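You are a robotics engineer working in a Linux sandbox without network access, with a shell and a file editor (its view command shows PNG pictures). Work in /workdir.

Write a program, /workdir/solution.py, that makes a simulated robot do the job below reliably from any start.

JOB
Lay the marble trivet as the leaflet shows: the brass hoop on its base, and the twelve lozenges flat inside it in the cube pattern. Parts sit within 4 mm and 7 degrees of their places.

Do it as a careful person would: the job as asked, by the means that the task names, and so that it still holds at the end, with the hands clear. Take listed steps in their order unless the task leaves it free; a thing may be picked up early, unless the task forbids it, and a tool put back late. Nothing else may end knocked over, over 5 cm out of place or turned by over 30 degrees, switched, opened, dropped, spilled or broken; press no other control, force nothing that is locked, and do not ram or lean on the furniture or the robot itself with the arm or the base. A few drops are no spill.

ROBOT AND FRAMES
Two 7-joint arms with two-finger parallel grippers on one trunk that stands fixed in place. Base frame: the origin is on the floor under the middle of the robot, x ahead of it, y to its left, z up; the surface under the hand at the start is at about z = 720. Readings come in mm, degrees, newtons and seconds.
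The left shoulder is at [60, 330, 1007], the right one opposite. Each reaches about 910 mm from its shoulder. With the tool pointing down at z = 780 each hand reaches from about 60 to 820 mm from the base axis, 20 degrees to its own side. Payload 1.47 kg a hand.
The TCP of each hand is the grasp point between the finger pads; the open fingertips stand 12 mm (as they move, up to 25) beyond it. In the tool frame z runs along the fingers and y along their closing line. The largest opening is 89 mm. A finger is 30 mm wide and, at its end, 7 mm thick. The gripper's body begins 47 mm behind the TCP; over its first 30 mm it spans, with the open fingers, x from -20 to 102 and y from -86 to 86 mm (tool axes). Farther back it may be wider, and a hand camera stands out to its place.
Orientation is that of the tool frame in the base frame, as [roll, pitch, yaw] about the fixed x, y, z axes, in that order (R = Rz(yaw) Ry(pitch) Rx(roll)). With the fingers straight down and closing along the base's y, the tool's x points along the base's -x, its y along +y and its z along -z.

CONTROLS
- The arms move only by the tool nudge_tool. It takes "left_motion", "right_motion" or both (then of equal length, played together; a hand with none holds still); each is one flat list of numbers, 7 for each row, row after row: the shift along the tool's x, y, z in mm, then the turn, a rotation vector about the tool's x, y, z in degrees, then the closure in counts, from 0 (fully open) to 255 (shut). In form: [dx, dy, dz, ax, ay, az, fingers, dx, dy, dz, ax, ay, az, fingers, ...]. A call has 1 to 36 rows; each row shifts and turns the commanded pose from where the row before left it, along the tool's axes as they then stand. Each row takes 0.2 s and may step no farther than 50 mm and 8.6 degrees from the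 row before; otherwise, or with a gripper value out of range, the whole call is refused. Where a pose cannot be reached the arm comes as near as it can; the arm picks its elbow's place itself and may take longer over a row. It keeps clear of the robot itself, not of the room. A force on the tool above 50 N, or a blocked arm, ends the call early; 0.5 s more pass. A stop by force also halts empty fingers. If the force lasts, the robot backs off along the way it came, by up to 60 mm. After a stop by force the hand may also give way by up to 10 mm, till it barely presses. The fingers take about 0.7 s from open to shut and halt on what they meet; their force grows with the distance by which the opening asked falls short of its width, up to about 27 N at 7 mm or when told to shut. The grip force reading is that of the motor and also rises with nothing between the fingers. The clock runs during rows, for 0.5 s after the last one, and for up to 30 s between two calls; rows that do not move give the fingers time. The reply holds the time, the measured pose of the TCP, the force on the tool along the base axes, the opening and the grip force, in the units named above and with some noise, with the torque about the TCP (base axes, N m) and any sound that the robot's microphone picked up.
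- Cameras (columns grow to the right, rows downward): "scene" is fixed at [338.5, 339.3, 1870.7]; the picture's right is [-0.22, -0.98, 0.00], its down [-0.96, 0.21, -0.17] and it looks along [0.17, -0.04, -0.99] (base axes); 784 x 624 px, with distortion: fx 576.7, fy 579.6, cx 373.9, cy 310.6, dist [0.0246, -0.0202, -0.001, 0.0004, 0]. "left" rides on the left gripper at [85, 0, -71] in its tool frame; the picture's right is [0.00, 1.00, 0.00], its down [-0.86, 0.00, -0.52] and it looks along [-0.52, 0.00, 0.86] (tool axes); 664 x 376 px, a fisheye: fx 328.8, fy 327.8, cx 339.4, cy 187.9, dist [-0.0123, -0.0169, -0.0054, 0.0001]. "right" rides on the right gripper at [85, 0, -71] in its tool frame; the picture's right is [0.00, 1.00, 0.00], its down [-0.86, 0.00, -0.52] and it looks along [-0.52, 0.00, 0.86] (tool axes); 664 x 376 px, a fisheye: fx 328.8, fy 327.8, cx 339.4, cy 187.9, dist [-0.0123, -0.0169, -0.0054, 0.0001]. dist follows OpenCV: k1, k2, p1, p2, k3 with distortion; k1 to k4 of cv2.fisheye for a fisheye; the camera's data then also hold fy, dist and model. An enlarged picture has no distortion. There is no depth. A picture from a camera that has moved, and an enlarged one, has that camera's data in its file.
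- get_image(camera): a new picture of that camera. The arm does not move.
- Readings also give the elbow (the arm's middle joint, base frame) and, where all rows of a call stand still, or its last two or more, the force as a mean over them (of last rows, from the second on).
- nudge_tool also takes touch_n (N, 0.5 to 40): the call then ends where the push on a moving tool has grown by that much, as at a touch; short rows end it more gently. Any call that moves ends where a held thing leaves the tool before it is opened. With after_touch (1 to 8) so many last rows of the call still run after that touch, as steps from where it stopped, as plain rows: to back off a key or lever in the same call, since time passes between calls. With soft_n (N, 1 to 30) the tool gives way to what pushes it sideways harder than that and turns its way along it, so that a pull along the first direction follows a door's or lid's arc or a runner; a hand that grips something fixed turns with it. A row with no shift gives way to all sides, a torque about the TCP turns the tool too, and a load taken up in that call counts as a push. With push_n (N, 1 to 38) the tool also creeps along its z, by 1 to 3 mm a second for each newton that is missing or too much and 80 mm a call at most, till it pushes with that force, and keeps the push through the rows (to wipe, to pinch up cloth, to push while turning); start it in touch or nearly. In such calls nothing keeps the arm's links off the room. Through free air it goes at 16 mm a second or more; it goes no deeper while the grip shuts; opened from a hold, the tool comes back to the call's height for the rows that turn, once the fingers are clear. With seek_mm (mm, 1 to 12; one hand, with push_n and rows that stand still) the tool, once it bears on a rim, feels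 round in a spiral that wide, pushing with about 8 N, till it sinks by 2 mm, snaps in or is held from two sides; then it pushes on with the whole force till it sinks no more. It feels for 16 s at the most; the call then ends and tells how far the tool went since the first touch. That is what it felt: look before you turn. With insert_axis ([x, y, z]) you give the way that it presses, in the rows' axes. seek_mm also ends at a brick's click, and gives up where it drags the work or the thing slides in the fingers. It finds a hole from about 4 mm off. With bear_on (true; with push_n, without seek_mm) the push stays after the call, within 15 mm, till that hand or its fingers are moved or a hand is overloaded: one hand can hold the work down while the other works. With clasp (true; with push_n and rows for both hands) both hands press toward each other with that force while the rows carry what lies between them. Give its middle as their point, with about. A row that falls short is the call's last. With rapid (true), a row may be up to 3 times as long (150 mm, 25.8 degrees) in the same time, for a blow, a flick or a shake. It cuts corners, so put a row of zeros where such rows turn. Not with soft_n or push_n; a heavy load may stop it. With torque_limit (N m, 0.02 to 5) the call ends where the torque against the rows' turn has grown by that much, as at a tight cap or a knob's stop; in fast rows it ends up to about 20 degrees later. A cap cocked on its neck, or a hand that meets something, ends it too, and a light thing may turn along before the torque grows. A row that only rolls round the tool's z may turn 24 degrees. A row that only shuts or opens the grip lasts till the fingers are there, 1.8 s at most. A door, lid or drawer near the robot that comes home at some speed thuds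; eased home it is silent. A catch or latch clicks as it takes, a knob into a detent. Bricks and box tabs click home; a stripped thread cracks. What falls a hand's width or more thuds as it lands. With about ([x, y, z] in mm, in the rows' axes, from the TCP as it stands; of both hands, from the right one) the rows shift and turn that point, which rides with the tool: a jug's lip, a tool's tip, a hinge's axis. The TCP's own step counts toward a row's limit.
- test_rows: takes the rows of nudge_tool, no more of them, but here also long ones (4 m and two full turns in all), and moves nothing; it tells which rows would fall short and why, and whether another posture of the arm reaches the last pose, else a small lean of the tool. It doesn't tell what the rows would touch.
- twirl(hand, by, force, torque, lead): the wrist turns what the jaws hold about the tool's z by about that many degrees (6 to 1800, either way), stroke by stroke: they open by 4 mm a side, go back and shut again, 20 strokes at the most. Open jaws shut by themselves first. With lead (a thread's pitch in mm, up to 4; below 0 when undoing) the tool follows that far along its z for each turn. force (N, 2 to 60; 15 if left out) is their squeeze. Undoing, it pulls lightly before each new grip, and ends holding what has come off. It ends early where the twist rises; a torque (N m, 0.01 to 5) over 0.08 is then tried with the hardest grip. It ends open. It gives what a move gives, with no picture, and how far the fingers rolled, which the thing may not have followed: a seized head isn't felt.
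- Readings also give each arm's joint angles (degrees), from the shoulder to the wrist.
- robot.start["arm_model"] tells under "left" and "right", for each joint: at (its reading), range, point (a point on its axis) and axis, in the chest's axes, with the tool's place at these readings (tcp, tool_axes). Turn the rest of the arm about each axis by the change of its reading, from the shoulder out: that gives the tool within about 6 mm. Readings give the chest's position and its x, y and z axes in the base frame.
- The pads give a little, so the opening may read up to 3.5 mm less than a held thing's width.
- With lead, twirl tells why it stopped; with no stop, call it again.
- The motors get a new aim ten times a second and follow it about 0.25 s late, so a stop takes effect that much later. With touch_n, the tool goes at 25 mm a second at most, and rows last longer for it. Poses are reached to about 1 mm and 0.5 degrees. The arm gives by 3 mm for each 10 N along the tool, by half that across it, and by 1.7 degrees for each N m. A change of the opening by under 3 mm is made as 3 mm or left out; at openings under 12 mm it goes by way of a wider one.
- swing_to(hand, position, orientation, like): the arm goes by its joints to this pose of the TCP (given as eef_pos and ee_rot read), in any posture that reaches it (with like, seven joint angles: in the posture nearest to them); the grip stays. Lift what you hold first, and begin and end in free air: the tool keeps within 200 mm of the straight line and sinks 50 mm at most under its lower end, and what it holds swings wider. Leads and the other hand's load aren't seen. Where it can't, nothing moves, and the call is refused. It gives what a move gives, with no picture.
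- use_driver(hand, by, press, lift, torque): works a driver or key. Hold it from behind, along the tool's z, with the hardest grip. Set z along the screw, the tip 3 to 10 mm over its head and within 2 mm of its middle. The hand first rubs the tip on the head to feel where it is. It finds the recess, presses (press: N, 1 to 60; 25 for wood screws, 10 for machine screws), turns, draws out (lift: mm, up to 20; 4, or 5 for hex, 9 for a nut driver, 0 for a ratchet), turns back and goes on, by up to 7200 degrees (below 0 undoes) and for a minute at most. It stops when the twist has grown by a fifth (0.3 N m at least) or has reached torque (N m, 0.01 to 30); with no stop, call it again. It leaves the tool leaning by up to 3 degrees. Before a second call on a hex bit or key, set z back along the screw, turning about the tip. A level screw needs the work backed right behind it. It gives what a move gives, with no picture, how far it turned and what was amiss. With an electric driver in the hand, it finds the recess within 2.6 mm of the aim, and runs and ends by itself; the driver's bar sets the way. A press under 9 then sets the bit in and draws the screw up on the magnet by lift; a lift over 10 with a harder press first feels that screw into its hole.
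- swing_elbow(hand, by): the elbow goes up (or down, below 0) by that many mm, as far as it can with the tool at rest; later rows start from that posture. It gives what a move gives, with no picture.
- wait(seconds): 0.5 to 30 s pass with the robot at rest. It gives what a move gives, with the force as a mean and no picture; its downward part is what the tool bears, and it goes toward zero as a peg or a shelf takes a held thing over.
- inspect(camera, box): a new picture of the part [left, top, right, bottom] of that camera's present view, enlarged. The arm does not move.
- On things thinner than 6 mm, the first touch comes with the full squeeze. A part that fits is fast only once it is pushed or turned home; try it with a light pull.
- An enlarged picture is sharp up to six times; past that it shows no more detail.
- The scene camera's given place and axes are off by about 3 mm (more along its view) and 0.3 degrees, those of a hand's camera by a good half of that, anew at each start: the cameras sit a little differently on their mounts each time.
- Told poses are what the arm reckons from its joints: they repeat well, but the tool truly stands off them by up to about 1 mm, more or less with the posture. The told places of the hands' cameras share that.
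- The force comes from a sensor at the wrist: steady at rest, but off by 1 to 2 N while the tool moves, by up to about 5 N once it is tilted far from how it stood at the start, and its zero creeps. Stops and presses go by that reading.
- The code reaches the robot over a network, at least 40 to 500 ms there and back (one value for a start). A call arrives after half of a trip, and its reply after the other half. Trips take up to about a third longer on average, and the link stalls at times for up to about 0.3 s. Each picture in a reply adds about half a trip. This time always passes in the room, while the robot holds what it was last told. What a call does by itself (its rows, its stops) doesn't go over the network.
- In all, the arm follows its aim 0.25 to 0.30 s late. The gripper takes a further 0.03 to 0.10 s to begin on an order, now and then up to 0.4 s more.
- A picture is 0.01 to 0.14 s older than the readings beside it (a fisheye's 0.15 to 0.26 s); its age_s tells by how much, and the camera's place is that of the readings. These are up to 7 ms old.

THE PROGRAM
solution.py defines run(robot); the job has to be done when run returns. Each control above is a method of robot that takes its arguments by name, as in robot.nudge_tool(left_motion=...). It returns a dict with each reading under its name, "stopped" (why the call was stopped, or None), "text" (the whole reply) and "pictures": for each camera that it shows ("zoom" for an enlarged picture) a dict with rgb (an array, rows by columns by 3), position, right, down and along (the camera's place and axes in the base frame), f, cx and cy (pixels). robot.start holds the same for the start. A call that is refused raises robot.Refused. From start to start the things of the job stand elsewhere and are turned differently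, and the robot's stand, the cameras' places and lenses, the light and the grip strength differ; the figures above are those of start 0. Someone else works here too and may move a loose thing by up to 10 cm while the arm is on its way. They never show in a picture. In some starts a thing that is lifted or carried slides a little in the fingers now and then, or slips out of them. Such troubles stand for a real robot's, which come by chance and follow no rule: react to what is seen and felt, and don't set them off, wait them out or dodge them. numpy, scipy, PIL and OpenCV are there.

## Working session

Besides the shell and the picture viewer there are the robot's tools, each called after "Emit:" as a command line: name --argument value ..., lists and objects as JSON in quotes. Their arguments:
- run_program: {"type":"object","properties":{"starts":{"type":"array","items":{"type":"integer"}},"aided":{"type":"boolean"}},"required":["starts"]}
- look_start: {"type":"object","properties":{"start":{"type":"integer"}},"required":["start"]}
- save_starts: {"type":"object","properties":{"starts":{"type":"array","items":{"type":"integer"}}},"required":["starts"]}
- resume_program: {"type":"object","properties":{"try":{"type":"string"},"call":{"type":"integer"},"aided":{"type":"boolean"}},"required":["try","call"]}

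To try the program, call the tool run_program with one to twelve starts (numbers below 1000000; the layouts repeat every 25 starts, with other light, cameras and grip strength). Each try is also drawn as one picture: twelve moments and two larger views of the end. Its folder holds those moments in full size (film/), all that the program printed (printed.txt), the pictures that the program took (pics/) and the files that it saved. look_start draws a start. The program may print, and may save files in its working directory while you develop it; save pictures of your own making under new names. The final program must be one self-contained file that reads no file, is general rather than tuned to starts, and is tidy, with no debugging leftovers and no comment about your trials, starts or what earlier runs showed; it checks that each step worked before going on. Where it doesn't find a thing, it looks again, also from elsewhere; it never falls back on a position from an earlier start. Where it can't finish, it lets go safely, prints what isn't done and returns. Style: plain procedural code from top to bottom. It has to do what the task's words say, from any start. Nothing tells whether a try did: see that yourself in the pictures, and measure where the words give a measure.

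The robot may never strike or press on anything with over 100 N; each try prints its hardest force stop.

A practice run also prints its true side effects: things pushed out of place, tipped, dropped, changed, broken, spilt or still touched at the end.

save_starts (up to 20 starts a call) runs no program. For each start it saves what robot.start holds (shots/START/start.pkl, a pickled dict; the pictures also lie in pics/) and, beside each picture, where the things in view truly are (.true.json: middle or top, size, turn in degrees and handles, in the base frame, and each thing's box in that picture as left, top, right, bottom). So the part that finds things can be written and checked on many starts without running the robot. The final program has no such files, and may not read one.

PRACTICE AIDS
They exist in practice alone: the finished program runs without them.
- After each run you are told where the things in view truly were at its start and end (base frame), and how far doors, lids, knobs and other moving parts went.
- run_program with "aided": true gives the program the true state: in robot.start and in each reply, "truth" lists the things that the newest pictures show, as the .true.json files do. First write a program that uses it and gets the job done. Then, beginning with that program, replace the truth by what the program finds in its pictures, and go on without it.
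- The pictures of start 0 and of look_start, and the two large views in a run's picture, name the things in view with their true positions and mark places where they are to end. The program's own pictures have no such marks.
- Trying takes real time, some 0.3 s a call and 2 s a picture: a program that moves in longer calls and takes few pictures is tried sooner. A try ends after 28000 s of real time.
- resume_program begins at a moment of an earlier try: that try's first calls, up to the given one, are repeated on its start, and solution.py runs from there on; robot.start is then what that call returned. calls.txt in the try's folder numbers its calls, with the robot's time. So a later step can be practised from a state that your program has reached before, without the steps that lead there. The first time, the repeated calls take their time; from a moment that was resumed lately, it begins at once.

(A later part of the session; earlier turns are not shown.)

```bash
cd /workdir && cat src/a_head.py src/b_arm.py
```

```text
"""Lay the marble trivet: the hoop on the base, then the white, green and black lozenges.

The left arm does the work. Its camera maps the table, measures each part before it is
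taken, measures it again in the fingers together with the trivet, and checks it once laid.
Poses are 4 x 4 matrices in the base frame (mm); a part's origin is the middle of its foot.
"""
import cv2
import numpy as np
from scipy.ndimage import gaussian_filter, grey_closing
from scipy.optimize import least_squares
from scipy.spatial.transform import Rotation

# The parts. Widths are taken from the middle to a side.
TILE_HALF, TILE_HIGH, TILE_BEVEL = 16.98, 10.0, 0.5
HOOP_INNER, HOOP_OUTER, HOOP_HIGH = 69.63, 72.63, 13.0
BASE_STEP, BASE_OUTER, BASE_LEDGE, BASE_HIGH = 69.0, 74.4, 7.0, 12.0
LEAFLET_HALF, LEAFLET_LEAN = 212.0, 30.0
TILE_WIDE = 2 * TILE_HALF
FLOOR = BASE_HIGH - BASE_LEDGE      # the base's top over the seated hoop's foot

# The leaflet's steps in order: colour, place (to the right, away from the reader), long axis.
ROW = 20 * np.sqrt(3)
CELLS = [("white", -60, 0, 90), ("white", 60, 0, 90),
         ("white", 0, ROW, 90), ("white", 0, -ROW, 90),
         ("green", -30, 1.5 * ROW, 30), ("green", 30, -1.5 * ROW, 30),
         ("green", 30, 0.5 * ROW, 30), ("green", -30, -0.5 * ROW, 30),
         ("black", -30, 0.5 * ROW, 150), ("black", 30, -0.5 * ROW, 150),
         ("black", 30, 1.5 * ROW, 150), ("black", -30, -1.5 * ROW, 150)]

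# The hand.
FULL_GAP, VIEW_GAP = 88.8, 70.0     # the fingers fully open, and open enough to see between them
TILE_GRIP, HOOP_GRIP = 4.3, 10.8    # how far the fingertips reach down the part's side
MOST_TILT = 30                      # tilted more than this, the wrist comes straight near the body
CRUISE = 64.0                       # the TCP's height over the table between two places

state = {}


class Setback(Exception):
    """A step did not work out; the caller looks again and retries."""


# ---------------------------------------------------------------- geometry

def frame(x, y, z, yaw=0.0):
    pose = np.eye(4)
    pose[:3, :3] = Rotation.from_euler("z", yaw, degrees=True).as_matrix()
    pose[:3, 3] = x, y, z
    return pose


def moved(pose, shift=(0, 0, 0), turn=(0, 0, 0)):
    """The pose shifted along, and turned on the spot about, the base axes."""
    out = pose.copy()
    out[:3, :3] = Rotation.from_rotvec(turn, degrees=True).as_matrix() @ pose[:3, :3]
    out[:3, 3] += shift
    return out


def raised(pose, by):
    return moved(pose, (0, 0, by))


def at_height(pose, z):
    return raised(pose, z - pose[2, 3])


def apply(pose, points):
    return np.asarray(points, float) @ pose[:3, :3].T + pose[:3, 3]


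def seen_from(origin, pose):
    return np.linalg.inv(origin) @ pose


def yaw_of(pose):
    return np.degrees(np.arctan2(pose[1, 0], pose[0, 0]))


def tilt_of(pose):
    return np.degrees(np.arccos(min(1.0, abs(pose[2, 2]))))


def turn_between(a, b):
    return Rotation.from_matrix(b[:3, :3] @ a[:3, :3].T).as_rotvec(degrees=True)


def apart(a, b):
    """Distance between two poses, seen from above."""
    return np.linalg.norm(a[:2, 3] - b[:2, 3])


def wrap(angle, period=360):
    return (angle + period / 2) % period - period / 2


def heading(angle):
    return np.array([np.cos(np.radians(angle)), np.sin(np.radians(angle)), 0.0])


def rhombus(half):
    return half * np.array([[2, 0], [0, 2 / np.sqrt(3)], [-2, 0], [0, -2 / np.sqrt(3)]])


def hexagon(half):
    return half * 2 / np.sqrt(3) * np.array([heading(60 * k)[:2] for k in range(6)])


def rectangle(x0, x1, y0, y1):
    return np.array([[x0, y0], [x1, y0], [x1, y1], [x0, y1]], float)


def outline(pose, polygon, z=0.0):
    return apply(pose, np.c_[polygon, np.full(len(polygon), z)])


def side_normals(polygon):
    sides = np.roll(polygon, -1, axis=0) - polygon
    return sides[:, ::-1] * [1, -1] / np.linalg.norm(sides, axis=1, keepdims=True)


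def gap_between(a, b):
    """Gap between two convex outlines seen from above; negative where they overlap."""
    a, b = a[:, :2], b[:, :2]
    axes = np.vstack([side_normals(a), side_normals(b)]).T
    a, b = a @ axes, b @ axes
    return np.maximum(a.min(0) - b.max(0), b.min(0) - a.max(0)).max()


# ---------------------------------------------------------------- the arm

def tool_pose(point, azimuth, tilt=0.0):
    """Fingers down, the camera's side toward the azimuth, the fingers tilted toward it."""
    pose = frame(*point, azimuth)
    pose[:3, :3] = pose[:3, :3] @ Rotation.from_euler("XY", [180, tilt], degrees=True).as_matrix()
    return pose


def finger_length(gap):
    """How far the fingertips stand beyond the TCP; they swing on an arc."""
    return np.sqrt(57.0 ** 2 - (gap / 2 - 8) ** 2) - 32.0


def call(control, **arguments):
    try:
        reply = getattr(state["robot"], control)(**arguments)
    except state["robot"].Refused as refusal:
        raise Setback(f"{control} was refused: {refusal}")
    state["reading"] = {**state["reading"], **reply}
    return reply


def measured(hand="left"):
    pose = frame(*state["reading"][hand + "_eef_pos"])
    pose[:3, :3] = Rotation.from_euler("xyz", state["reading"][hand + "_ee_rot"],
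                                       degrees=True).as_matrix()
    return pose


def finger_gap():
    return state["reading"]["left_finger_gap"]


def forward_kinematics(joints):
    """The tool's pose and a point on each joint axis."""
    model = state["robot"].start["arm_model"]["left"]
    axes = np.array(model["axis"]) / np.linalg.norm(model["axis"], axis=1, keepdims=True)
    turns = Rotation.from_rotvec(axes * (np.asarray(joints) - model["at"])[:, None], degrees=True)
    chain, points = frame(*state["robot"].start["chest position"]), []
    for turn, point in zip(turns.as_matrix(), np.array(model["point"])):
        points.append(apply(chain, point))
        link = np.eye(4)
        link[:3, :3], link[:3, 3] = turn, point - turn @ point
        chain = chain @ link
    tool = np.eye(4)
    tool[:3, :3], tool[:3, 3] = np.transpose(model["tool_axes"]), model["tcp"]
    return chain @ tool, np.array(points)


def bearing(pose):
    """Direction from the left shoulder to the pose."""
    x, y = pose[:2, 3] - state["shoulder"][:2]
    return np.degrees(np.arctan2(y, x))


def distance_out(pose):
    return np.linalg.norm(pose[:2, 3] - state["shoulder"][:2])


def wrist_turn(pose):
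    """The camera side's azimuth from the bearing, cut open where the last joint can't pass."""
    return wrap(yaw_of(pose) - bearing(pose) - 30) + 30


def elbow_error(points, pose):
    """Degrees by which the elbow is off its wanted lean to the right, away from the room's side."""
    along = points[5] - points[0]
    right = np.cross(along, [0, 0, 1])
    up = np.cross(right, along) / np.linalg.norm(along)
    elbow = points[3] - points[0]
    wanted = np.clip(38 + 0.6 * bearing(pose), 12, 60)
    return np.degrees(np.arctan2(elbow @ right, elbow @ up)) - wanted


def posture(pose):
    """Joint angles for the pose, always of one family and clear of the limits; None if none."""
    low, high = np.array(state["robot"].start["arm_model"]["left"]["range"]).T + [[8], [-8]]
    low[[1, 3, 4]], high[2] = (5, 38, -60), 40

    def error(joints):
        tool, points = forward_kinematics(joints)
        return np.r_[tool[:3, 3] - pose[:3, 3], 5 * turn_between(pose, tool),
                     0.02 * elbow_error(points, pose)]

    guess = [45 - bearing(pose), 50, -50, 90, 40, 60, wrist_turn(pose) - 30]
    found = least_squares(error, np.clip(guess, low + 1, high - 1), bounds=(low, high), max_nfev=40)
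    return found.x if np.linalg.norm(found.fun[:6]) < 0.5 else None


def swing(pose):
    """Go to a near pose in free air: by the joints to the wanted posture or, if refused, straight."""
    joints = posture(pose)
    if joints is None:
        raise Setback("a pose is out of reach")
    angles = Rotation.from_matrix(pose[:3, :3]).as_euler("xyz", degrees=True)
    try:
        reply = call("swing_to", hand="left", position=pose[:3, 3].tolist(),
                     orientation=angles.tolist(), like=joints.tolist())
    except Setback:
        glide(pose, 20)
        if np.linalg.norm((measured() - pose)[:3, 3]) > 6:
            state["aim"] = measured()
            raise
        return
    state["aim"] = measured() if reply["stopped"] else pose
    if reply["stopped"]:
        raise Setback(reply["stopped"])


def row_between(a, b, gap):
    step = seen_from(a, b)
    counts = round(255 * (1 - gap / FULL_GAP))
    turn = Rotation.from_matrix(step[:3, :3]).as_rotvec(degrees=True)
    return [*step[:3, 3].tolist(), *turn.tolist(), counts]


def straight_path(start, goal, step, turn_step):
    """Poses along the straight line, turning the way round that the wrist allows."""
    spin = wrist_turn(goal) + bearing(goal) - wrist_turn(start) - bearing(start)
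    lean = turn_between(moved(start, turn=(0, 0, spin)), goal)
    lean = Rotation.from_euler("z", -spin, degrees=True).apply(lean)
    shift = goal[:3, 3] - start[:3, 3]
    turn = np.hypot(spin, np.linalg.norm(lean))
    count = int(max(np.linalg.norm(shift) / step, turn / turn_step, np.linalg.norm(lean) / 16)) + 1
    return [moved(moved(start, shift * k, lean * k), turn=(0, 0, spin * k))
            for k in np.arange(1, count + 1) / count]


def glide(goal, step=40.0, **options):
    """Move the left tool straight to the goal. True if a touch ended the move early."""
    path = straight_path(state["aim"], goal, step, 7.5)
    for first in range(0, len(path), 36):
        poses = [state["aim"]] + path[first:first + 36]
        rows = sum((row_between(a, b, state["gap"]) for a, b in zip(poses, poses[1:])), [])
        stopped = call("nudge_tool", left_motion=rows, **options)["stopped"]
        state["aim"] = poses[-1]
        if stopped and "touch_n" in options and "as was asked" in stopped:
            line = poses[-1][:3, 3] - poses[0][:3, 3]
            done = line @ (measured()[:3, 3] - poses[0][:3, 3]) / (line @ line)
            state["aim"] = moved(goal, poses[0][:3, 3] + done * line - goal[:3, 3])
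            return True
        if stopped:
            state["aim"] = measured()
            raise Setback(stopped)
    return False


def set_fingers(gap):
    state["gap"] = gap
    call("nudge_tool", left_motion=row_between(state["aim"], state["aim"], gap) * 3)


def feel_down(depth, step=0.6):
    """Lower the tool slowly by the depth at most. True if it touches, twice at the same height."""
    goal, touched_at = raised(state["aim"], -depth), np.inf
    while glide(goal, step, touch_n=2):
        if measured()[2, 3] > touched_at - 0.5 or state["aim"][2, 3] < goal[2, 3] + 0.5:
            return True
        touched_at = measured()[2, 3]
    return False


def settle(goal, tolerance):
    """Bring the tool's measured pose to the goal; the arm ignores the smallest orders, so it hops."""
    for attempt in range(8):
        shift, turn = goal[:3, 3] - measured()[:3, 3], turn_between(measured(), goal)
        if np.linalg.norm(shift * [1, 1, 0.5]) + 0.3 * np.linalg.norm(turn) < tolerance:
            return
        aim = moved(state["aim"], shift, turn)
        if np.linalg.norm(shift) < 2:
            glide(raised(aim, 2))
        glide(aim, 5)


def leaflet_clearance(pose, gap):
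    """Least distance of the hand from the leaflet and the space behind it."""
    if state["leaflet"] is None:
        return np.inf
    corners = np.vstack([outline(pose, rectangle(back, front, -side, side), z)
                         for back, front, side, z in [(-15, 15, gap / 2 + 8, 25),
                                                      (-20, 20, gap / 2 + 32, -15),
                                                      (-22, 22, gap / 4 + 64, -47),
                                                      (-22, 105, 30, -47),
                                                      (-80, 105, 40, -85)]])
    x, y, z = apply(np.linalg.inv(state["leaflet"]), corners).T
    lean = np.radians(LEAFLET_LEAN)
    return np.maximum(z * np.sin(lean) - x * np.cos(lean), abs(y) - LEAFLET_HALF).min()


def inboard(pose, radius):
    """The pose drawn back to where the hand can turn freely, sweeping that radius."""
    x, y = pose[:2, 3] - state["shoulder"][:2]
    back = x - np.sqrt(max(650 ** 2 - y ** 2, 300 ** 2))
    if state["leaflet"] is not None:
        back = max(back, radius + apply(np.linalg.inv(state["leaflet"]), pose[:3, 3])[0])
    upright = turn_between(pose, tool_pose(pose[:3, 3], yaw_of(pose)))
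    return moved(pose, (-max(back, 0), 0, 0), upright * (1 - MOST_TILT / max(tilt_of(pose), MOST_TILT)))


def travel(goal, radius=100.0):
    """Up, across in short swings that keep the elbow's lean, and down to the goal."""
    height = max(state["table"] + CRUISE, goal[2, 3])
    if state["aim"][2, 3] < height - 1:
        glide(at_height(state["aim"], height), 20)
    over = at_height(goal, height)
    for waypoint in (inboard(state["aim"], radius), inboard(over, radius), over):
        if np.abs(waypoint - state["aim"]).max() > 0.001:
            for pose in straight_path(state["aim"], waypoint, 130, 100):
                swing(pose)
    if height > goal[2, 3] + 0.5:
        glide(goal, 20)


def get_ready():
    """Park the right arm beside the table and bring the left one into its working posture."""
    shoulder = state["shoulder"] * [1, -1, 1]
    start = measured("right")
    x, y = start[:2, 3] - shoulder[:2]
    spin = min(0.0, -12 - np.degrees(np.arctan2(y, x)))
    poses = [frame(*shoulder, spin * k) @ seen_from(frame(*shoulder), start)
             for k in np.linspace(0, 1, 16)]
    call("nudge_tool", right_motion=sum((row_between(a, b, FULL_GAP)
                                         for a, b in zip(poses, poses[1:])), []))
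    ready = tool_pose(state["shoulder"] + [450, -170, -20], 140)
    glide(ready)
    swing(ready)
```

```bash
cd /workdir && cat src/c_see.py src/d_map.py
```

```text
# ---------------------------------------------------------------- shapes
# A shape is its edges (short pieces, a start and an end each) and the convex solids that hide them.

def edge_ring(polygon, z, piece):
    pieces = []
    for a, b in zip(polygon, np.roll(polygon, -1, axis=0)):
        length = np.linalg.norm(b - a)
        points = a + np.outer(np.linspace(1.5, length - 1.5, int(length / piece) + 1), b - a) / length
        points = np.c_[points, np.full(len(points), z)]
        pieces += zip(points, points[1:])
    return pieces


def prism(polygon, low, high, bevel=0.0):
    """A convex solid as the planes that bound it; they are negative inside."""
    normals = side_normals(polygon)
    offsets, none = (normals * polygon).sum(1), np.zeros(len(polygon))
    return np.vstack([np.c_[normals, none, -offsets], [0, 0, -1, low], [0, 0, 1, -high],
                      np.c_[normals, none + 1, bevel - offsets - high] / np.sqrt(2)])


def make_shape(rings, piece, solids):
    return {"edges": np.array(sum((edge_ring(*ring, piece) for ring in rings), [])), "solids": solids}


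def placed(shape, pose):
    return {"edges": apply(pose, shape["edges"]),
            "solids": [solid @ np.linalg.inv(pose) for solid in shape["solids"]]}


def joined(shapes):
    return {"edges": np.vstack([shape["edges"] for shape in shapes]),
            "solids": sum((shape["solids"] for shape in shapes), [])}


TILE_RIM = [(rhombus(TILE_HALF - TILE_BEVEL), TILE_HIGH), (rhombus(TILE_HALF), TILE_HIGH - TILE_BEVEL)]
TILE_TOP = make_shape(TILE_RIM, 6, [prism(rhombus(TILE_HALF), 0, TILE_HIGH, TILE_BEVEL)])
TILE = make_shape(TILE_RIM + [(rhombus(TILE_HALF), 0)], 6, TILE_TOP["solids"])
WALLS = [np.array([hexagon(HOOP_INNER)[k - 1], hexagon(HOOP_OUTER)[k - 1],
                   hexagon(HOOP_OUTER)[k], hexagon(HOOP_INNER)[k]]) for k in range(6)]
HOOP = make_shape([(hexagon(HOOP_INNER + 0.1), HOOP_HIGH - 0.2), (hexagon(HOOP_INNER), 0),
                   (hexagon(HOOP_OUTER - 0.1), HOOP_HIGH - 0.2), (hexagon(HOOP_OUTER), 0)],
                  9, [prism(wall, 0, HOOP_HIGH, 0.3) for wall in WALLS])
BASE = make_shape([(hexagon(BASE_STEP - 1.1), BASE_HIGH), (hexagon(BASE_STEP), BASE_HIGH - 1.5),
                   (hexagon(BASE_STEP), BASE_LEDGE), (hexagon(BASE_OUTER), BASE_LEDGE - 0.3),
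                   (hexagon(BASE_OUTER), 2)],
                  9, [prism(hexagon(BASE_STEP), 0, BASE_HIGH, 1.3),
                      prism(hexagon(BASE_OUTER), 0, BASE_LEDGE - 0.3)])


def finger_solids(tool, gap):
    tip, solids = finger_length(gap), []
    for side in (1, -1):
        solids.append(np.array([[1, 0, 0, -17], [-1, 0, 0, -17], [0, 0, 1, -tip - 2],
                                [0, -side, 0, gap / 2 + 0.6],
                                [0, 0.9 * side, 0.45, -0.9 * (gap / 2 + 11) - 0.45 * tip]]))
    return [solid @ np.linalg.inv(tool) for solid in solids]


def hidden(eye, points, solids):
    """Which of the points the solids hide from the eye."""
    covered = np.zeros(len(points), bool)
    for solid in solids:
        near = solid[:, :3] @ eye + solid[:, 3] + 0.1
        far = points @ solid[:, :3].T + solid[:, 3] + 0.1
        crossing = near / np.where(near == far, 1e-9, near - far)
        enter = np.where(far <= near, crossing, 0).max(1)
        leave = np.where(far > near, crossing, 1).min(1)
        covered |= np.maximum(enter, 0) < np.minimum(leave, 1)
    return covered


# ---------------------------------------------------------------- pictures

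def camera_pose(picture):
    pose = frame(*picture["position"])
    pose[:3, :3] = np.transpose([picture["right"], picture["down"], picture["along"]])
    return pose


def project(picture, points):
    x, y, z = np.moveaxis(apply(np.linalg.inv(picture["pose"]), points), -1, 0)
    if picture.get("model") == "fisheye":
        radius = np.hypot(x, y) + 1e-9
        angle = np.minimum(np.arctan2(radius, z), 1.3)
        scale = angle * np.polyval([*picture["dist"][::-1], 1], angle ** 2) / radius
    else:
        scale = 1 / np.maximum(z, 1e-3)
    return np.stack([picture["cx"] + picture["f"] * x * scale,
                     picture["cy"] + picture.get("fy", picture["f"]) * y * scale], -1)


def in_frame(picture, pixels):
    return ((pixels > 3) & (pixels < np.array(picture["rgb"].shape[1::-1]) - 4)).all(-1)


def prepared(picture, tool, gap):
    """The picture with its corrected place, the fingers' solids, and its tones: light, red, green."""
    red, green, blue = cv2.split(np.log(cv2.GaussianBlur(np.float32(picture["rgb"]), (0, 0), 0.6) + 25))
    return dict(picture, pose=moved(camera_pose(picture), tool[:3, :3] @ state["camera error"]),
                fingers=finger_solids(tool, gap),
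                tones=cv2.merge([(red + green + blue) / 3, red - blue,
                                 1.5 * green - 0.75 * (red + blue)]))


def take_picture(points=None):
    """A picture from the left hand; with points, enlarged round them."""
    call("wait", seconds=0.5)
    if points is None:
        picture = call("get_image", camera="left")["pictures"]["left"]
    else:
        wide = state["robot"].start["pictures"]["left"]
        pixels = project(dict(wide, pose=measured() @ state["camera mount"]), points)
        size = np.array(wide["rgb"].shape[1::-1])
        low, high = np.clip(pixels.min(0) - 10, 0, size - 60), np.clip(pixels.max(0) + 10, 60, size)
        box = [int(value) for value in (*low, *np.maximum(high, low + 60))]
        picture = call("inspect", camera="left", box=box)["pictures"]["zoom"]
    return prepared(picture, measured(), finger_gap())


def sample(picture, pixels):
    """The tones at an array of pixels."""
    flat = np.float32(pixels).reshape(len(pixels), -1, 2)
    tones = cv2.remap(picture["tones"], flat, None, cv2.INTER_LINEAR, borderMode=cv2.BORDER_REPLICATE)
    return tones.reshape(*pixels.shape[:-1], 3)


def edge_evidence(picture, shape, pose, reach, others):
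    """For each piece of edge in sight: how it moves with the pose, and the tone steps across it."""
    shape = placed(shape, pose)
    ends = shape["edges"]
    covered = hidden(picture["pose"][:3, 3], ends.reshape(-1, 3),
                     shape["solids"] + picture["fingers"] + others).reshape(-1, 2)
    ends = ends[(in_frame(picture, project(picture, ends)) & ~covered).all(1)]
    if len(ends) < 8:
        return None
    pixels, middles = project(picture, ends), ends.mean(1)
    across = (pixels[:, 1] - pixels[:, 0])[:, ::-1] * [1, -1]
    across /= np.linalg.norm(across, axis=1, keepdims=True)
    shifts = project(picture, middles[:, None] + np.eye(3)) - project(picture, middles)[:, None]
    shifts = (shifts * across[:, None]).sum(2)
    motion = np.c_[shifts, np.radians(np.cross(middles - pose[:3, 3], shifts))]
    scale = np.linalg.norm(shifts, axis=1).mean()
    span = np.ceil(reach * scale) + 3
    offsets = np.arange(-span, span + 0.1, 0.5)
    along = np.linspace(pixels[:, 0], pixels[:, 1], 16, axis=1)
    profile = sample(picture, along[:, :, None] + across[:, None, None] * offsets[:, None]).mean(1)
    steps = np.linalg.norm(profile[:, 4:] - profile[:, :-4], axis=2)
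    before, step, after = steps[:, :-2], steps[:, 1:-1], steps[:, 2:]
    places = offsets[3:-3] + 0.25 * (before - after) / np.minimum(before + after - 2 * step, -1e-9)
    step = np.where((step > before) & (step >= after), step, 0)
    best = np.argsort(-step, axis=1)[:, :8]
    places, step = np.take_along_axis(places, best, 1), np.take_along_axis(step, best, 1)
    return motion, places, step ** 2 / (step ** 2 + (0.03 + 0.12 * step[:, :1]) ** 2), span, scale


def best_change(evidence, blur, width, spread, so_far):
    """The change of pose that lays most edges on tone steps: a wide search, then least squares."""
    motion, places, strength, span = evidence
    random, pieces = np.random.default_rng(0), np.arange(len(motion))
    offsets = np.arange(-span, span, 0.25)
    nearness = np.exp(-0.5 * ((offsets[:, None] - places[:, None]) / blur) ** 2)
    merit = (strength[:, None] * nearness).max(2)
    tries = np.vstack([np.zeros(6), random.normal(size=(3000, 6)) * width])
    for _ in range(7):
        columns = np.clip(np.rint((tries @ motion.T + span) * 4).astype(int), 0, len(offsets) - 1)
        score = merit[pieces, columns].sum(1) - 0.25 * (((tries + so_far) / spread) ** 2).sum(1)
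        best = tries[np.argsort(-score)[:60]]
        a, b, c = best[random.integers(60, size=(3, 1200))]
        tries = np.vstack([best, a + 0.5 * (b - c)])
    change = best[0]
    for _ in range(6):
        misses = places - (motion @ change)[:, None]
        match = strength * np.exp(-0.5 * (misses / blur) ** 2)
        misses, match = misses[pieces, match.argmax(1)], match.max(1)
        weighted = motion.T * match / (0.5 * blur) ** 2
        change = change + np.linalg.solve(weighted @ motion + np.diag(spread ** -2),
                                          weighted @ misses - (change + so_far) / spread ** 2)
    return change, match.mean()


def leeway(shift, turn, lift=0.01, tilt=0.01):
    """How far a pose may be off: along x, y and z, and about them."""
    return np.array([shift, shift, lift, tilt, tilt, turn], float)


def fit(picture, shape, pose, spread, others=(), yaw=0.0):
    """Fit the shape's edges to the picture, from a pose off by about the spread (axes turned by yaw).

    Others are solids in the way. Returns the pose and the share of the edges in sight that were met.
    """
    axes = np.kron(np.eye(2), frame(0, 0, 0, yaw)[:3, :3])
    size = np.linalg.norm(shape["edges"][..., :2], axis=2).mean()
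    width, so_far, share = spread, np.zeros(6), 0.0
    for stage in range(3):
        reach = 2 * max(width[:3].max(), np.radians(width[3:].max()) * size) + 1
        evidence = edge_evidence(picture, shape, pose, reach, list(others))
        if evidence is None:
            return pose, 0.0
        motion, places, strength, span, scale = evidence
        blur = max(0.8, 0.12 * scale, span / 9 * (stage < 2))
        change, share = best_change((motion @ axes, places, strength, span), blur, width, spread, so_far)
        pose, so_far = moved(pose, *np.split(axes @ change, 2)), so_far + change
        width = np.minimum(spread, np.maximum(0.4 * width, 0.5))
    return pose, share


# ---------------------------------------------------------------- mapping the table

GRID = np.stack(np.meshgrid(np.arange(150, 1020, 2.0), np.arange(-320, 960, 2.0), indexing="ij"), -1)


def table_map(pictures, z):
    """The pictures blended into one view from above of the plane at z; the bare top's tones are 0."""
    points = np.dstack([GRID, np.full(GRID.shape[:2], z)])
    total, weights = 0, 1e-6
    for picture in pictures:
        eye, pixels = picture["pose"][:3, 3], project(picture, points)
        covered = hidden(eye, points.reshape(-1, 3), picture["fingers"]).reshape(GRID.shape[:2])
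        covered = cv2.dilate(np.uint8(covered), np.ones((7, 7))) > 0
        steepness = (eye[2] - z) / np.linalg.norm(points - eye, axis=2)
        weight = (in_frame(picture, pixels) & ~covered) * steepness ** 8
        tones = sample(picture, pixels)
        total = total + (tones - np.median(tones[weight > 0.1], axis=0)) * weight[..., None]
        weights = weights + weight[..., None]
    return np.float32(total / weights)


def stencil(polygon, angle, radius):
    image = np.zeros((2 * radius + 1, 2 * radius + 1), np.uint8)
    corners = outline(frame(0, 0, 0, angle), polygon)[:, 1::-1] / 2 + radius
    return np.float32(cv2.fillConvexPoly(image, np.int32(corners * 16), 1, shift=4))


def find_outlines(tones, figure, window, angles, sign, hole=None):
    """Places where a figure is redder (sign 1) or bluer (-1) than the rest of a window round it.

    Returns (clearness, pose, tones of the figure, tones of the rest), the clearest first.
    """
    red, radius = tones[..., 1], int(np.linalg.norm(window, axis=1).max() / 2) + 2
    best, best_angle, stencils = np.zeros_like(red), np.zeros_like(red), {}
    for angle in angles:
        inner = stencil(figure, angle, radius) - (0 if hole is None else stencil(hole, angle, radius))
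        rest = stencil(window, angle, radius) - inner
        stencils[angle] = inner, rest = inner / inner.sum(), rest / rest.sum()
        a, b = cv2.filter2D(red, -1, inner), cv2.filter2D(red, -1, rest)
        scatter = cv2.filter2D(red * red, -1, inner + rest) - a * a - b * b
        clearness = sign * (a - b) / np.sqrt(np.maximum(scatter, 0) + 0.03 ** 2)
        best_angle[clearness > best] = angle
        best = np.maximum(best, clearness)
    padded, found = cv2.copyMakeBorder(tones, *[radius] * 4, cv2.BORDER_REFLECT_101), []
    for row, column in np.argwhere((best == cv2.dilate(best, np.ones((27, 27)))) & (best > 0.8)):
        angle = int(best_angle[row, column])
        patch = padded[row:row + 2 * radius + 1, column:column + 2 * radius + 1]
        found.append((best[row, column], frame(*GRID[row, column], state["table"], angle),
                      *(np.tensordot(part, patch) for part in stencils[angle])))
    return sorted(found, key=lambda entry: -entry[0])


def colour_of(tones):
    """A lozenge's colour from its tones less those of the table."""
    return "green" if tones[2] > 0.045 else "white" if tones[0] > 0.22 else "black"


def nearest_yaw(pose, yaw, period):
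    """The pose turned about its own upright, by its symmetry, as near as can be to the yaw."""
    return pose @ frame(0, 0, 0, period * round(wrap(yaw - yaw_of(pose)) / period))


def survey():
    """Look the table over, from other places each time, and note the parts that lie on it."""
    x, y, azimuth = [(0, 0, 90), (-50, 60, 115), (40, -50, 70)][state["surveys"] % 3]
    state["surveys"] += 1
    views = [tool_pose((530 + x, along + y * (tilt == 0), state["table"] + 260), azimuth, tilt)
             for along, tilt in [(5, 0), (250, 0), (480, 0), (600, 25)]]
    set_fingers(FULL_GAP)
    pictures = []
    for view in views:
        travel(view)
        pictures.append(take_picture())
    foot = rectangle(0, 14, -LEAFLET_HALF, LEAFLET_HALF)
    window = rectangle(-14, 14, -LEAFLET_HALF - 20, LEAFLET_HALF + 20)
    for clearness, pose, _, _ in find_outlines(table_map(pictures, state["table"]), foot, window,
                                               range(-30, 31, 2), -1)[:1]:
        if clearness > 1.7:
            state["leaflet"] = pose
    tones = table_map(pictures, state["table"] + TILE_HIGH)
    hoops = find_outlines(tones, hexagon(HOOP_OUTER + 2), hexagon(HOOP_OUTER + 14),
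                          range(0, 60, 4), 1, hole=hexagon(HOOP_INNER - 3))
    state["hoop"] = hoops[0][1] if hoops else None
    if state["trivet"] is None:
        find_base(tones)
    elif state["hoop"] is not None and 8 < apart(state["hoop"], state["trivet"]) < 130:
        state["base"] = nearest_yaw(state["hoop"], yaw_of(state["trivet"]), 60)
        state["trivet"] = raised(state["base"], BASE_LEDGE)
    if state["base"] is None or state["leaflet"] is None:
        raise Setback("the base or the leaflet is not in sight")
    doubtful, state["doubtful"] = state["doubtful"], None
    state["loose"] = [{"colour": colour_of(figure - rest), "pose": pose}
                      for clearness, pose, figure, rest in find_outlines(
                          tones, rhombus(TILE_HALF), rhombus(TILE_HALF + 10), range(0, 180, 10), -1)
                      if clearness > 1.5 and rest[1] > -0.09 and on_free_table(pose)
                      and (doubtful is None or apart(pose, doubtful) > 8)]
    state["blots"] = [] if state["trivet"] is None else find_blots(tones[..., 1].copy())
    if max(colour_counts()) > 4 and state["surveys"] % 3:
        raise Setback("too many lozenges seem to be of one colour")


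def colour_counts():
    """How many lozenges of each colour are accounted for."""
    colours = [part["colour"] for part in state["loose"]] + [CELLS[k][0] for k in state["laid"]]
    return [colours.count(colour) for colour in ("white", "green", "black")]


def find_base(tones):
    """Note where the base lies if it has not been measured there; the hoop on it would mislead."""
    tones = np.clip(tones, np.float32([-9, -0.12, -9]), np.float32([9, 0, 9]))
    for clearness, pose, _, _ in find_outlines(tones, hexagon(BASE_OUTER), hexagon(BASE_OUTER + 14),
                                               range(0, 60, 4), -1):
        if clearness > 1.6 and pose[0, 3] > 300 and distance_out(pose) < 800:
            bare = state["hoop"] is None or apart(pose, state["hoop"]) > 100
            if state["base"] is None or bare and apart(pose, state["base"]) > 8:
                state["base"], state["calibrated"] = pose, False
            return


def find_blots(red):
    """Small places on the free table that are not wood, nor one of the loose lozenges."""
    for part in state["loose"]:
        corners = (outline(part["pose"], rhombus(TILE_HALF + 5))[:, :2] - GRID[0, 0])[:, ::-1] / 2
        cv2.fillConvexPoly(red, np.int32(corners), 0)
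    red = gaussian_filter(red, 5)
    around = grey_closing(red, 55)
    peaks = (red == cv2.erode(red, np.ones((41, 41)))) & (red < around - 0.07) & (around > -0.04)
    blots = [frame(*point, state["table"]) for point in GRID[peaks]]
    return [blot for blot in blots
            if on_free_table(blot, 25) and blot[0, 3] > 230 and distance_out(blot) < 880]


def off_leaflet(points, margin):
    x, y, _ = np.moveaxis(apply(np.linalg.inv(state["leaflet"]), points), -1, 0)
    return (x < -margin) | (abs(y) > LEAFLET_HALF + margin)


def on_free_table(pose, margin=10):
    """Whether the place lies off the base and off the leaflet."""
    return apart(pose, state["base"]) > BASE_OUTER + 8 and off_leaflet(pose[:3, 3], margin)


def unknown_outline(picture, middle, radius, known):
    """The lozenge near the middle that best fits the edges which the known shape leaves unexplained.

    Returns its pose and the share of its outline that was met.
    """
    eye, rim, size = picture["pose"][:3, 3], 35, 2 * radius + 1
    steps = np.arange(-radius - rim, radius + rim + 1.0)
    points = middle + np.stack(np.meshgrid(steps, steps, [0], indexing="ij"), -1)[:, :, 0]
    pixels = project(picture, points)
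    covered = hidden(eye, points.reshape(-1, 3), picture["fingers"]).reshape(points.shape[:2])
    usable = np.uint8(in_frame(picture, pixels) & off_leaflet(points, 5) & ~covered)
    ends = known["edges"][~hidden(eye, known["edges"].mean(1), known["solids"])]
    ends = eye + (ends - eye) * ((middle[2] - eye[2]) / (ends[..., 2:] - eye[2]))
    cv2.polylines(usable, np.int32((ends - points[0, 0])[..., 1::-1] * 16), False, 0, 3, shift=4)
    along_x, along_y = np.gradient(sample(picture, pixels), axis=(0, 1))
    edges = ((along_x + 1j * along_y) ** 2).sum(2)      # squared, so that either side may be the lighter
    edges = gaussian_filter(usable * edges / (abs(edges) + 0.04 ** 2), 1.2)
    best, best_pose = 0.0, frame(*middle)
    for angle in range(0, 180, 4):
        corners, share = outline(frame(rim, rim, 0, angle), rhombus(TILE_HALF))[:, :2], 0
        for a, b, (x, y) in zip(corners, np.roll(corners, -1, axis=0), side_normals(corners)):
            across = (edges * (x - 1j * y) ** 2).real
            side = np.mean([across[row:row + size, column:column + size]
                            for row, column in np.rint(np.linspace(a, b, 15)[1:-1]).astype(int)], axis=0)
            share = share + np.sqrt(np.maximum(side, 0)) / 4
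        row, column = np.unravel_index(share.argmax(), share.shape)
        if share.max() > best:
            best, best_pose = share.max(), frame(*points[rim + row, rim + column], angle)
    return raised(best_pose, -TILE_HIGH), best ** 2


def tones_of(picture, tile):
    """The tones of a lozenge's top."""
    points = outline(tile, np.vstack([rhombus(4), rhombus(8), rhombus(12)]), TILE_HIGH)
    return np.median(sample(picture, project(picture, points)), axis=0)
```

```bash
cd /workdir && sed -n 1,330p src/e_job.py
```

```text
# ---------------------------------------------------------------- measuring and handling

def look_at(pose, radius):
    """An enlarged picture of what lies within the radius of a part."""
    return take_picture(outline(pose, hexagon(radius * 0.93), TILE_HIGH))


def look_from_above(pose, radius, azimuth=90, height=100):
    if state["gap"] < VIEW_GAP:
        set_fingers(VIEW_GAP)
    travel(inboard(tool_pose(pose[:3, 3] - 15 * heading(azimuth) + [0, 0, height], azimuth), 100))
    return look_at(pose, radius)


def calibrate():
    """Find the camera's offset on the hand: see the base from opposite sides, then touch its top."""
    seen = []
    for azimuth in (90, -90):
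        picture = look_from_above(state["base"], 105, azimuth)
        pose, share = fit(picture, BASE, state["base"], leeway(5, 2.5, lift=4))
        if share < 0.3:
            raise Setback("the base is not where it was seen")
        seen.append(pose)
    if apart(*seen) > 16:
        raise Setback("the base has been moved")
    middle = (seen[0][:3, 3] + seen[1][:3, 3]) / 2
    set_fingers(TILE_WIDE)
    travel(tool_pose(middle + [0, 0, BASE_HIGH + finger_length(TILE_WIDE) + 9], -90))
    if not feel_down(18, 1.0):
        raise Setback("the base's top was not felt")
    middle[2] = state["table"] = measured()[2, 3] - finger_length(finger_gap()) - BASE_HIGH
    state["camera error"] += measured()[:3, :3].T @ (middle - seen[1][:3, 3])
    state["base"], state["base share"] = frame(*middle, yaw_of(seen[1])), share
    state["calibrated"] = True


def awkwardness(pose, gap):
    """How ill a tool pose suits the wrist and the leaflet; infinite if it can't be had."""
    clearance, turn = leaflet_clearance(pose, gap), wrist_turn(pose)
    if clearance < 0 or abs(turn - 30) > 135 or posture(moved(pose, 4 * heading(bearing(pose)))) is None:
        return np.inf
    joints = posture(at_height(pose, max(pose[2, 3], state["table"] + CRUISE)))
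    if joints is None:
        return np.inf
    return abs(turn - 30) + 10 * max(0, 25 - clearance) + 10 * max(0, 20 - joints[5])


def easiest(poses, gap):
    costs = [awkwardness(pose, gap) for pose in poses]
    return poses[int(np.argmin(costs))] if min(costs, default=np.inf) < np.inf else None


def headroom(tool, gap, opening):
    """How far the tool may sink with its fingers anywhere between the gap and the opening."""
    tops = [outline(state["base"], hexagon(BASE_OUTER), BASE_HIGH)]
    tops += [outline(part["pose"], rhombus(TILE_HALF + 2), TILE_HIGH) for part in state["loose"]]
    if state["trivet"] is not None:
        tops += [outline(state["trivet"], wall, HOOP_HIGH) for wall in WALLS]
        tops += [outline(state["trivet"] @ pose, rhombus(TILE_HALF), TILE_HIGH)
                 for pose in state["laid"].values()]
    tips = [outline(tool, rectangle(-16, 16, *sorted([side * gap / 2, side * (opening / 2 + 10)])),
                    finger_length(gap)) for side in (1, -1)]
    under = [top[0, 2] for top in tops if any(gap_between(top, tip) < 0.5 for tip in tips)]
    return np.min(np.array(tips)[..., 2]) - max(under, default=state["table"]) - 0.8


def holding():
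    return finger_gap() > state["gap"] + 1.5


def take(held, grasp, opening, widths):
    """Go down from over the grasp with the fingers so far open, shut them on the part, and lift it."""
    state["gap"] = opening
    glide(raised(grasp, 9), 15)
    if glide(grasp, 2, touch_n=4):
        raise Setback("the fingers met something on the way down")
    settle(grasp, 0.7)
    set_fingers(max(0, widths[0] - 5.5))
    if not (holding() and widths[0] < finger_gap() < widths[1]):
        raise Setback("the fingers did not close on the part as they should")
    slip = seen_from(measured(), grasp)[:3, 3] * [1, 0, 1]
    state["held"] = dict(held, grip=moved(held["grip"], slip))
    rise()
    if not holding():
        raise Setback("the part left the fingers")


def rise():
    glide(at_height(state["aim"], max(state["aim"][2, 3], state["table"] + CRUISE)), 10)


def let_go():
    set_fingers(min(finger_gap() + 12, FULL_GAP))
    state["held"] = None
    rise()


def measure_held(picture, spread):
    """The held part's pose in the picture and the share of its edges met; spread in the tool's axes."""
    held, tool = state["held"], measured()
    return fit(picture, held["shape"], tool @ held["grip"], np.array(spread, float), yaw=yaw_of(tool))


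def tool_for(pose):
    """The tool pose that puts the held part at this pose."""
    return pose @ np.linalg.inv(state["held"]["grip"])


def toward(pose, place):
    """The pose shifted a short way toward the place."""
    way = np.r_[(place - pose)[:2, 3], 0]
    return moved(pose, way * min(1, 45 / (np.linalg.norm(way) + 1)))


def free_spot(part, radius):
    """The nearest place in easy reach where the part has room; one on the table can't cross the base."""
    taken = [(pose, 34) for pose in state["blots"] + [other["pose"] for other in state["loose"]]]
    spots = [frame(x, y, state["table"]) for x in range(380, 720, 15) for y in range(0, 640, 15)]

    def cost(spot):
        room = min([apart(spot, pose) - size for pose, size in taken + [(state["base"], 86)]]
                   + [-seen_from(state["leaflet"], spot)[0, 3] - 40, 710 - distance_out(spot)])
        crossing = max(0, 120 - apart(toward(part, spot), state["base"])) * (part[2, 3] < spot[2, 3] + 1)
        return apart(spot, part) + 30 * max(0, radius + 25 - room) + 20 * crossing

    return min(spots, key=cost)


def set_down():
    """Put the held part down on a free place nearby. Returns where it lies."""
    part, radius = state["aim"] @ state["held"]["grip"], 84 if state["held"]["shape"] is HOOP else 34
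    place = frame(*free_spot(part, radius)[:3, 3], yaw_of(part) - wrist_turn(state["aim"]))
    travel(tool_for(raised(place, 15)), radius + 70)
    feel_down(24, 1.2)
    let_go()
    return place


def empty_hand():
    """Put down what the hand holds, and lift it clear."""
    call("wait", seconds=0.8)
    if holding():
        set_down() if state["held"] else let_go()
    state["held"] = None
    rise()


# ---------------------------------------------------------------- the hoop

def hoop_grasp(hoop):
    """A grasp on the middle of a wall, as deep as the fingers have room for. None if there is none."""
    wall = (HOOP_INNER + HOOP_OUTER) / 2
    for depth in (HOOP_GRIP, HOOP_GRIP - 2, HOOP_GRIP - 4):
        z = HOOP_HIGH - depth + finger_length(0)
        grasps = [hoop @ frame(0, 0, 0, turn) @ tool_pose((0, side * wall, z), 0)
                  for turn in range(0, 360, 60) for side in (1, -1)]
        grasp = easiest([grasp for grasp in grasps if headroom(grasp, 0, 24) > 0], 30)
        if grasp is not None:
            return grasp
    return None


def take_hoop():
    if state["hoop"] is None:
        raise Setback("the hoop is not in sight")
    hoop, share = fit(look_from_above(state["hoop"], 115), HOOP, state["hoop"], leeway(6, 3, 6, 4))
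    if share < 0.4:
        raise Setback("the hoop is not where it was seen")
    grasp = hoop_grasp(hoop)
    if grasp is None:
        raise Setback("the hoop can't be reached")
    grip = seen_from(grasp, hoop)
    travel(raised(grasp, 40))
    hoop, share = fit(look_at(hoop, 105), HOOP, hoop, leeway(2, 1, 0.5, 0.5))
    if share < 0.4:
        raise Setback("the hoop is not where it was seen")
    take({"shape": HOOP, "grip": grip}, hoop @ np.linalg.inv(grip), 24, (1, 7))


def hoop_is_seated():
    """Whether the hoop sits on the base's ledge all round. If so, it becomes the trivet's frame."""
    seat = raised(state["base"], BASE_LEDGE)
    hoop, share = fit(look_from_above(seat, 105), HOOP, seat, leeway(2, 1.5, 2.5, 2),
                      placed(BASE, state["base"])["solids"])
    if share < 0.45 or np.abs(outline(hoop, hexagon(HOOP_OUTER))[:, 2] - seat[2, 3]).max() > 2.4:
        return False
    reading_side = yaw_of(state["leaflet"]) - 90
    state["trivet"] = nearest_yaw(frame(*hoop[:2, 3], seat[2, 3], yaw_of(hoop)), reading_side, 60)
    return True


def measure_held_hoop(picture):
    """Note how the hoop hangs in the fingers. Returns its pose."""
    hoop, share = max(measure_held(picture, [2, 1, 2, 2, 2, 1]),
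                      measure_held(picture, [4, 2, 5, 5, 5, 1]), key=lambda found: found[1])
    if share < 0.4:
        raise Setback("the hoop is not in the fingers as it should be")
    state["held"]["grip"] = seen_from(measured(), hoop)
    if tilt_of(state["held"]["grip"]) > 9:
        raise Setback("the hoop has slid in the fingers")
    return hoop


def lay_hoop():
    if state["hoop"] is not None and apart(state["hoop"], state["base"]) < 8 and hoop_is_seated():
        return
    take_hoop()
    glide(raised(state["aim"], 15))
    measure_held_hoop(look_at(measured() @ state["held"]["grip"], 110))
    over = easiest([tool_for(state["base"] @ frame(0, 0, BASE_HIGH + 40, turn))
                    for turn in range(0, 360, 60)], 3)
    if over is None:
        raise Setback("the base can't be reached")
    travel(over, 170)
    for height, doubt in ((12, 4), (5, 1.5), (2.5, 1)):
        picture = look_at(raised(state["base"], height), 110)
        hoop = measure_held_hoop(picture)
        base, share = fit(picture, BASE, state["base"], leeway(doubt, doubt / 2),
                          placed(HOOP, hoop)["solids"])
        if share < 0.75 * state["base share"]:
            state["calibrated"] = False
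            raise Setback("the base is not where it was seen")
        state["base"], seat = base, nearest_yaw(raised(base, BASE_LEDGE), yaw_of(hoop), 60)
        settle(tool_for(raised(seat, FLOOR + height)), 0.22 * height)
    feel_down(min(headroom(measured(), 0, 16), FLOOR + 3))
    let_go()
    if not hoop_is_seated():
        raise Setback("the hoop is not seated")


# ---------------------------------------------------------------- single lozenges

def touch_top(tile, doubt):
    """Set the shut fingertips on a lozenge. Returns how much higher it is; -inf if none is there."""
    tool, top = None, tile[:3, 3] + [0, 0, TILE_HIGH]
    for tilt in (0, 15, *range(25, 61, 5)):
        azimuths = [bearing(tile) + turn for turn in range(-30, 31, 15)] if tilt else \
                   [yaw_of(tile), yaw_of(tile) + 180]
        tool = easiest([tool_pose(top, azimuth, tilt) @ frame(15 * (tilt > 0), 0, -finger_length(0))
                        for azimuth in azimuths], 0)
        if tool is not None:
            break
    if tool is None:
        raise Setback("a lozenge is out of reach")
    set_fingers(0)
    travel(raised(tool, doubt))
    return measured()[2, 3] - tool[2, 3] if feel_down(doubt + 6, 1.2) else -np.inf


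def slide(tile, goal, **options):
    """With the fingertips on a lozenge, press on it and slide it toward the goal."""
    glide(raised(state["aim"], -2), 1)
    glide(nearest_yaw(goal, yaw_of(tile), 180) @ seen_from(tile, state["aim"]), 3, **options)
    state["aim"] = measured()
    rise()


def drag(tile, goal):
    """Slide a lozenge that lies flat toward the goal."""
    if abs(touch_top(tile, 6)) > 2.5:
        raise Setback("a lozenge does not lie where it was seen")
    slide(tile, goal)


def side_grasps(tile):
    """The upright grasps on a pair of the lozenge's sides."""
    z = TILE_HIGH - TILE_GRIP + finger_length(TILE_WIDE)
    return [tile @ tool_pose((0, 0, z), turn) for turn in (30, -30, -150, 150)]


def best_grasp(tile):
    """A grasp that leaves the fingers room: upright or, far out, tilted. None if there is none."""
    for tilt in (0, *range(10, MOST_TILT + 1, 5)):
        grasps = side_grasps(tile)
        if tilt:
            azimuths = [yaw_of(grasp) for grasp in grasps if abs(wrist_turn(grasp)) < 65]
            grasps = [tool_pose(tile[:3, 3] + [0, 0, 2] - 7 * heading(azimuth), azimuth, tilt)
                      @ frame(15, 0, -finger_length(TILE_WIDE)) for azimuth in azimuths]
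        grasp = easiest([grasp for grasp in grasps if headroom(grasp, TILE_WIDE, TILE_WIDE + 14) > -0.5],
                        VIEW_GAP)
        if grasp is not None and (tilt or distance_out(grasp) < 695):
            return grasp
    return None


def take_tile(tile, grasp):
    """Pick up a lozenge that lies flat, after a close look."""
    grip = seen_from(grasp, tile)
    set_fingers(VIEW_GAP)
    travel(raised(grasp, 34))
    tile, share = fit(look_at(tile, 50), TILE, tile, leeway(4, 5, lift=0.05))
    if share < 0.36:
        raise Setback("a lozenge is not where it was seen")
    take({"shape": TILE, "grip": grip}, tile @ np.linalg.inv(grip), TILE_WIDE + 14,
         (TILE_WIDE - 2.5, TILE_WIDE + 3))


# ---------------------------------------------------------------- the trivet

def cell(k):
    return frame(CELLS[k][1], CELLS[k][2], FLOOR, CELLS[k][3])


def open_cells():
    """The empty cells of the leaflet's present step."""
    empty = [k for k in range(len(CELLS)) if k not in state["laid"]]
    return [k for k in empty if CELLS[k][0] == CELLS[empty[0]][0]]


def laid_neighbours(k):
    return [other for other in state["laid"] if 0 < apart(cell(other), cell(k)) < 36]


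def offset(pose, k):
    """How far the worst corner of a lozenge at this pose is from its place in the cell."""
    corners = [outline(at, rhombus(TILE_HALF)) for at in (pose, nearest_yaw(cell(k), yaw_of(pose), 180))]
    return np.linalg.norm((corners[0] - corners[1])[:, :2], axis=1).max()


def trivet_shape(leave_out=None, tile=TILE_TOP):
    """The hoop with the lozenges laid so far, in the hoop's frame."""
    floor = {"edges": np.zeros((0, 2, 3)), "solids": [prism(hexagon(BASE_STEP), -BASE_LEDGE, FLOOR)]}
    return joined([HOOP, floor] + [placed(tile, pose) for k, pose in state["laid"].items()
                                   if k != leave_out])


def measure_trivet(picture, doubt, others=()):
    pose, share = fit(picture, trivet_shape(), state["trivet"], leeway(doubt, doubt / 2), others)
    if share < 0.26:
        raise Setback("the trivet is not as it was left")
```

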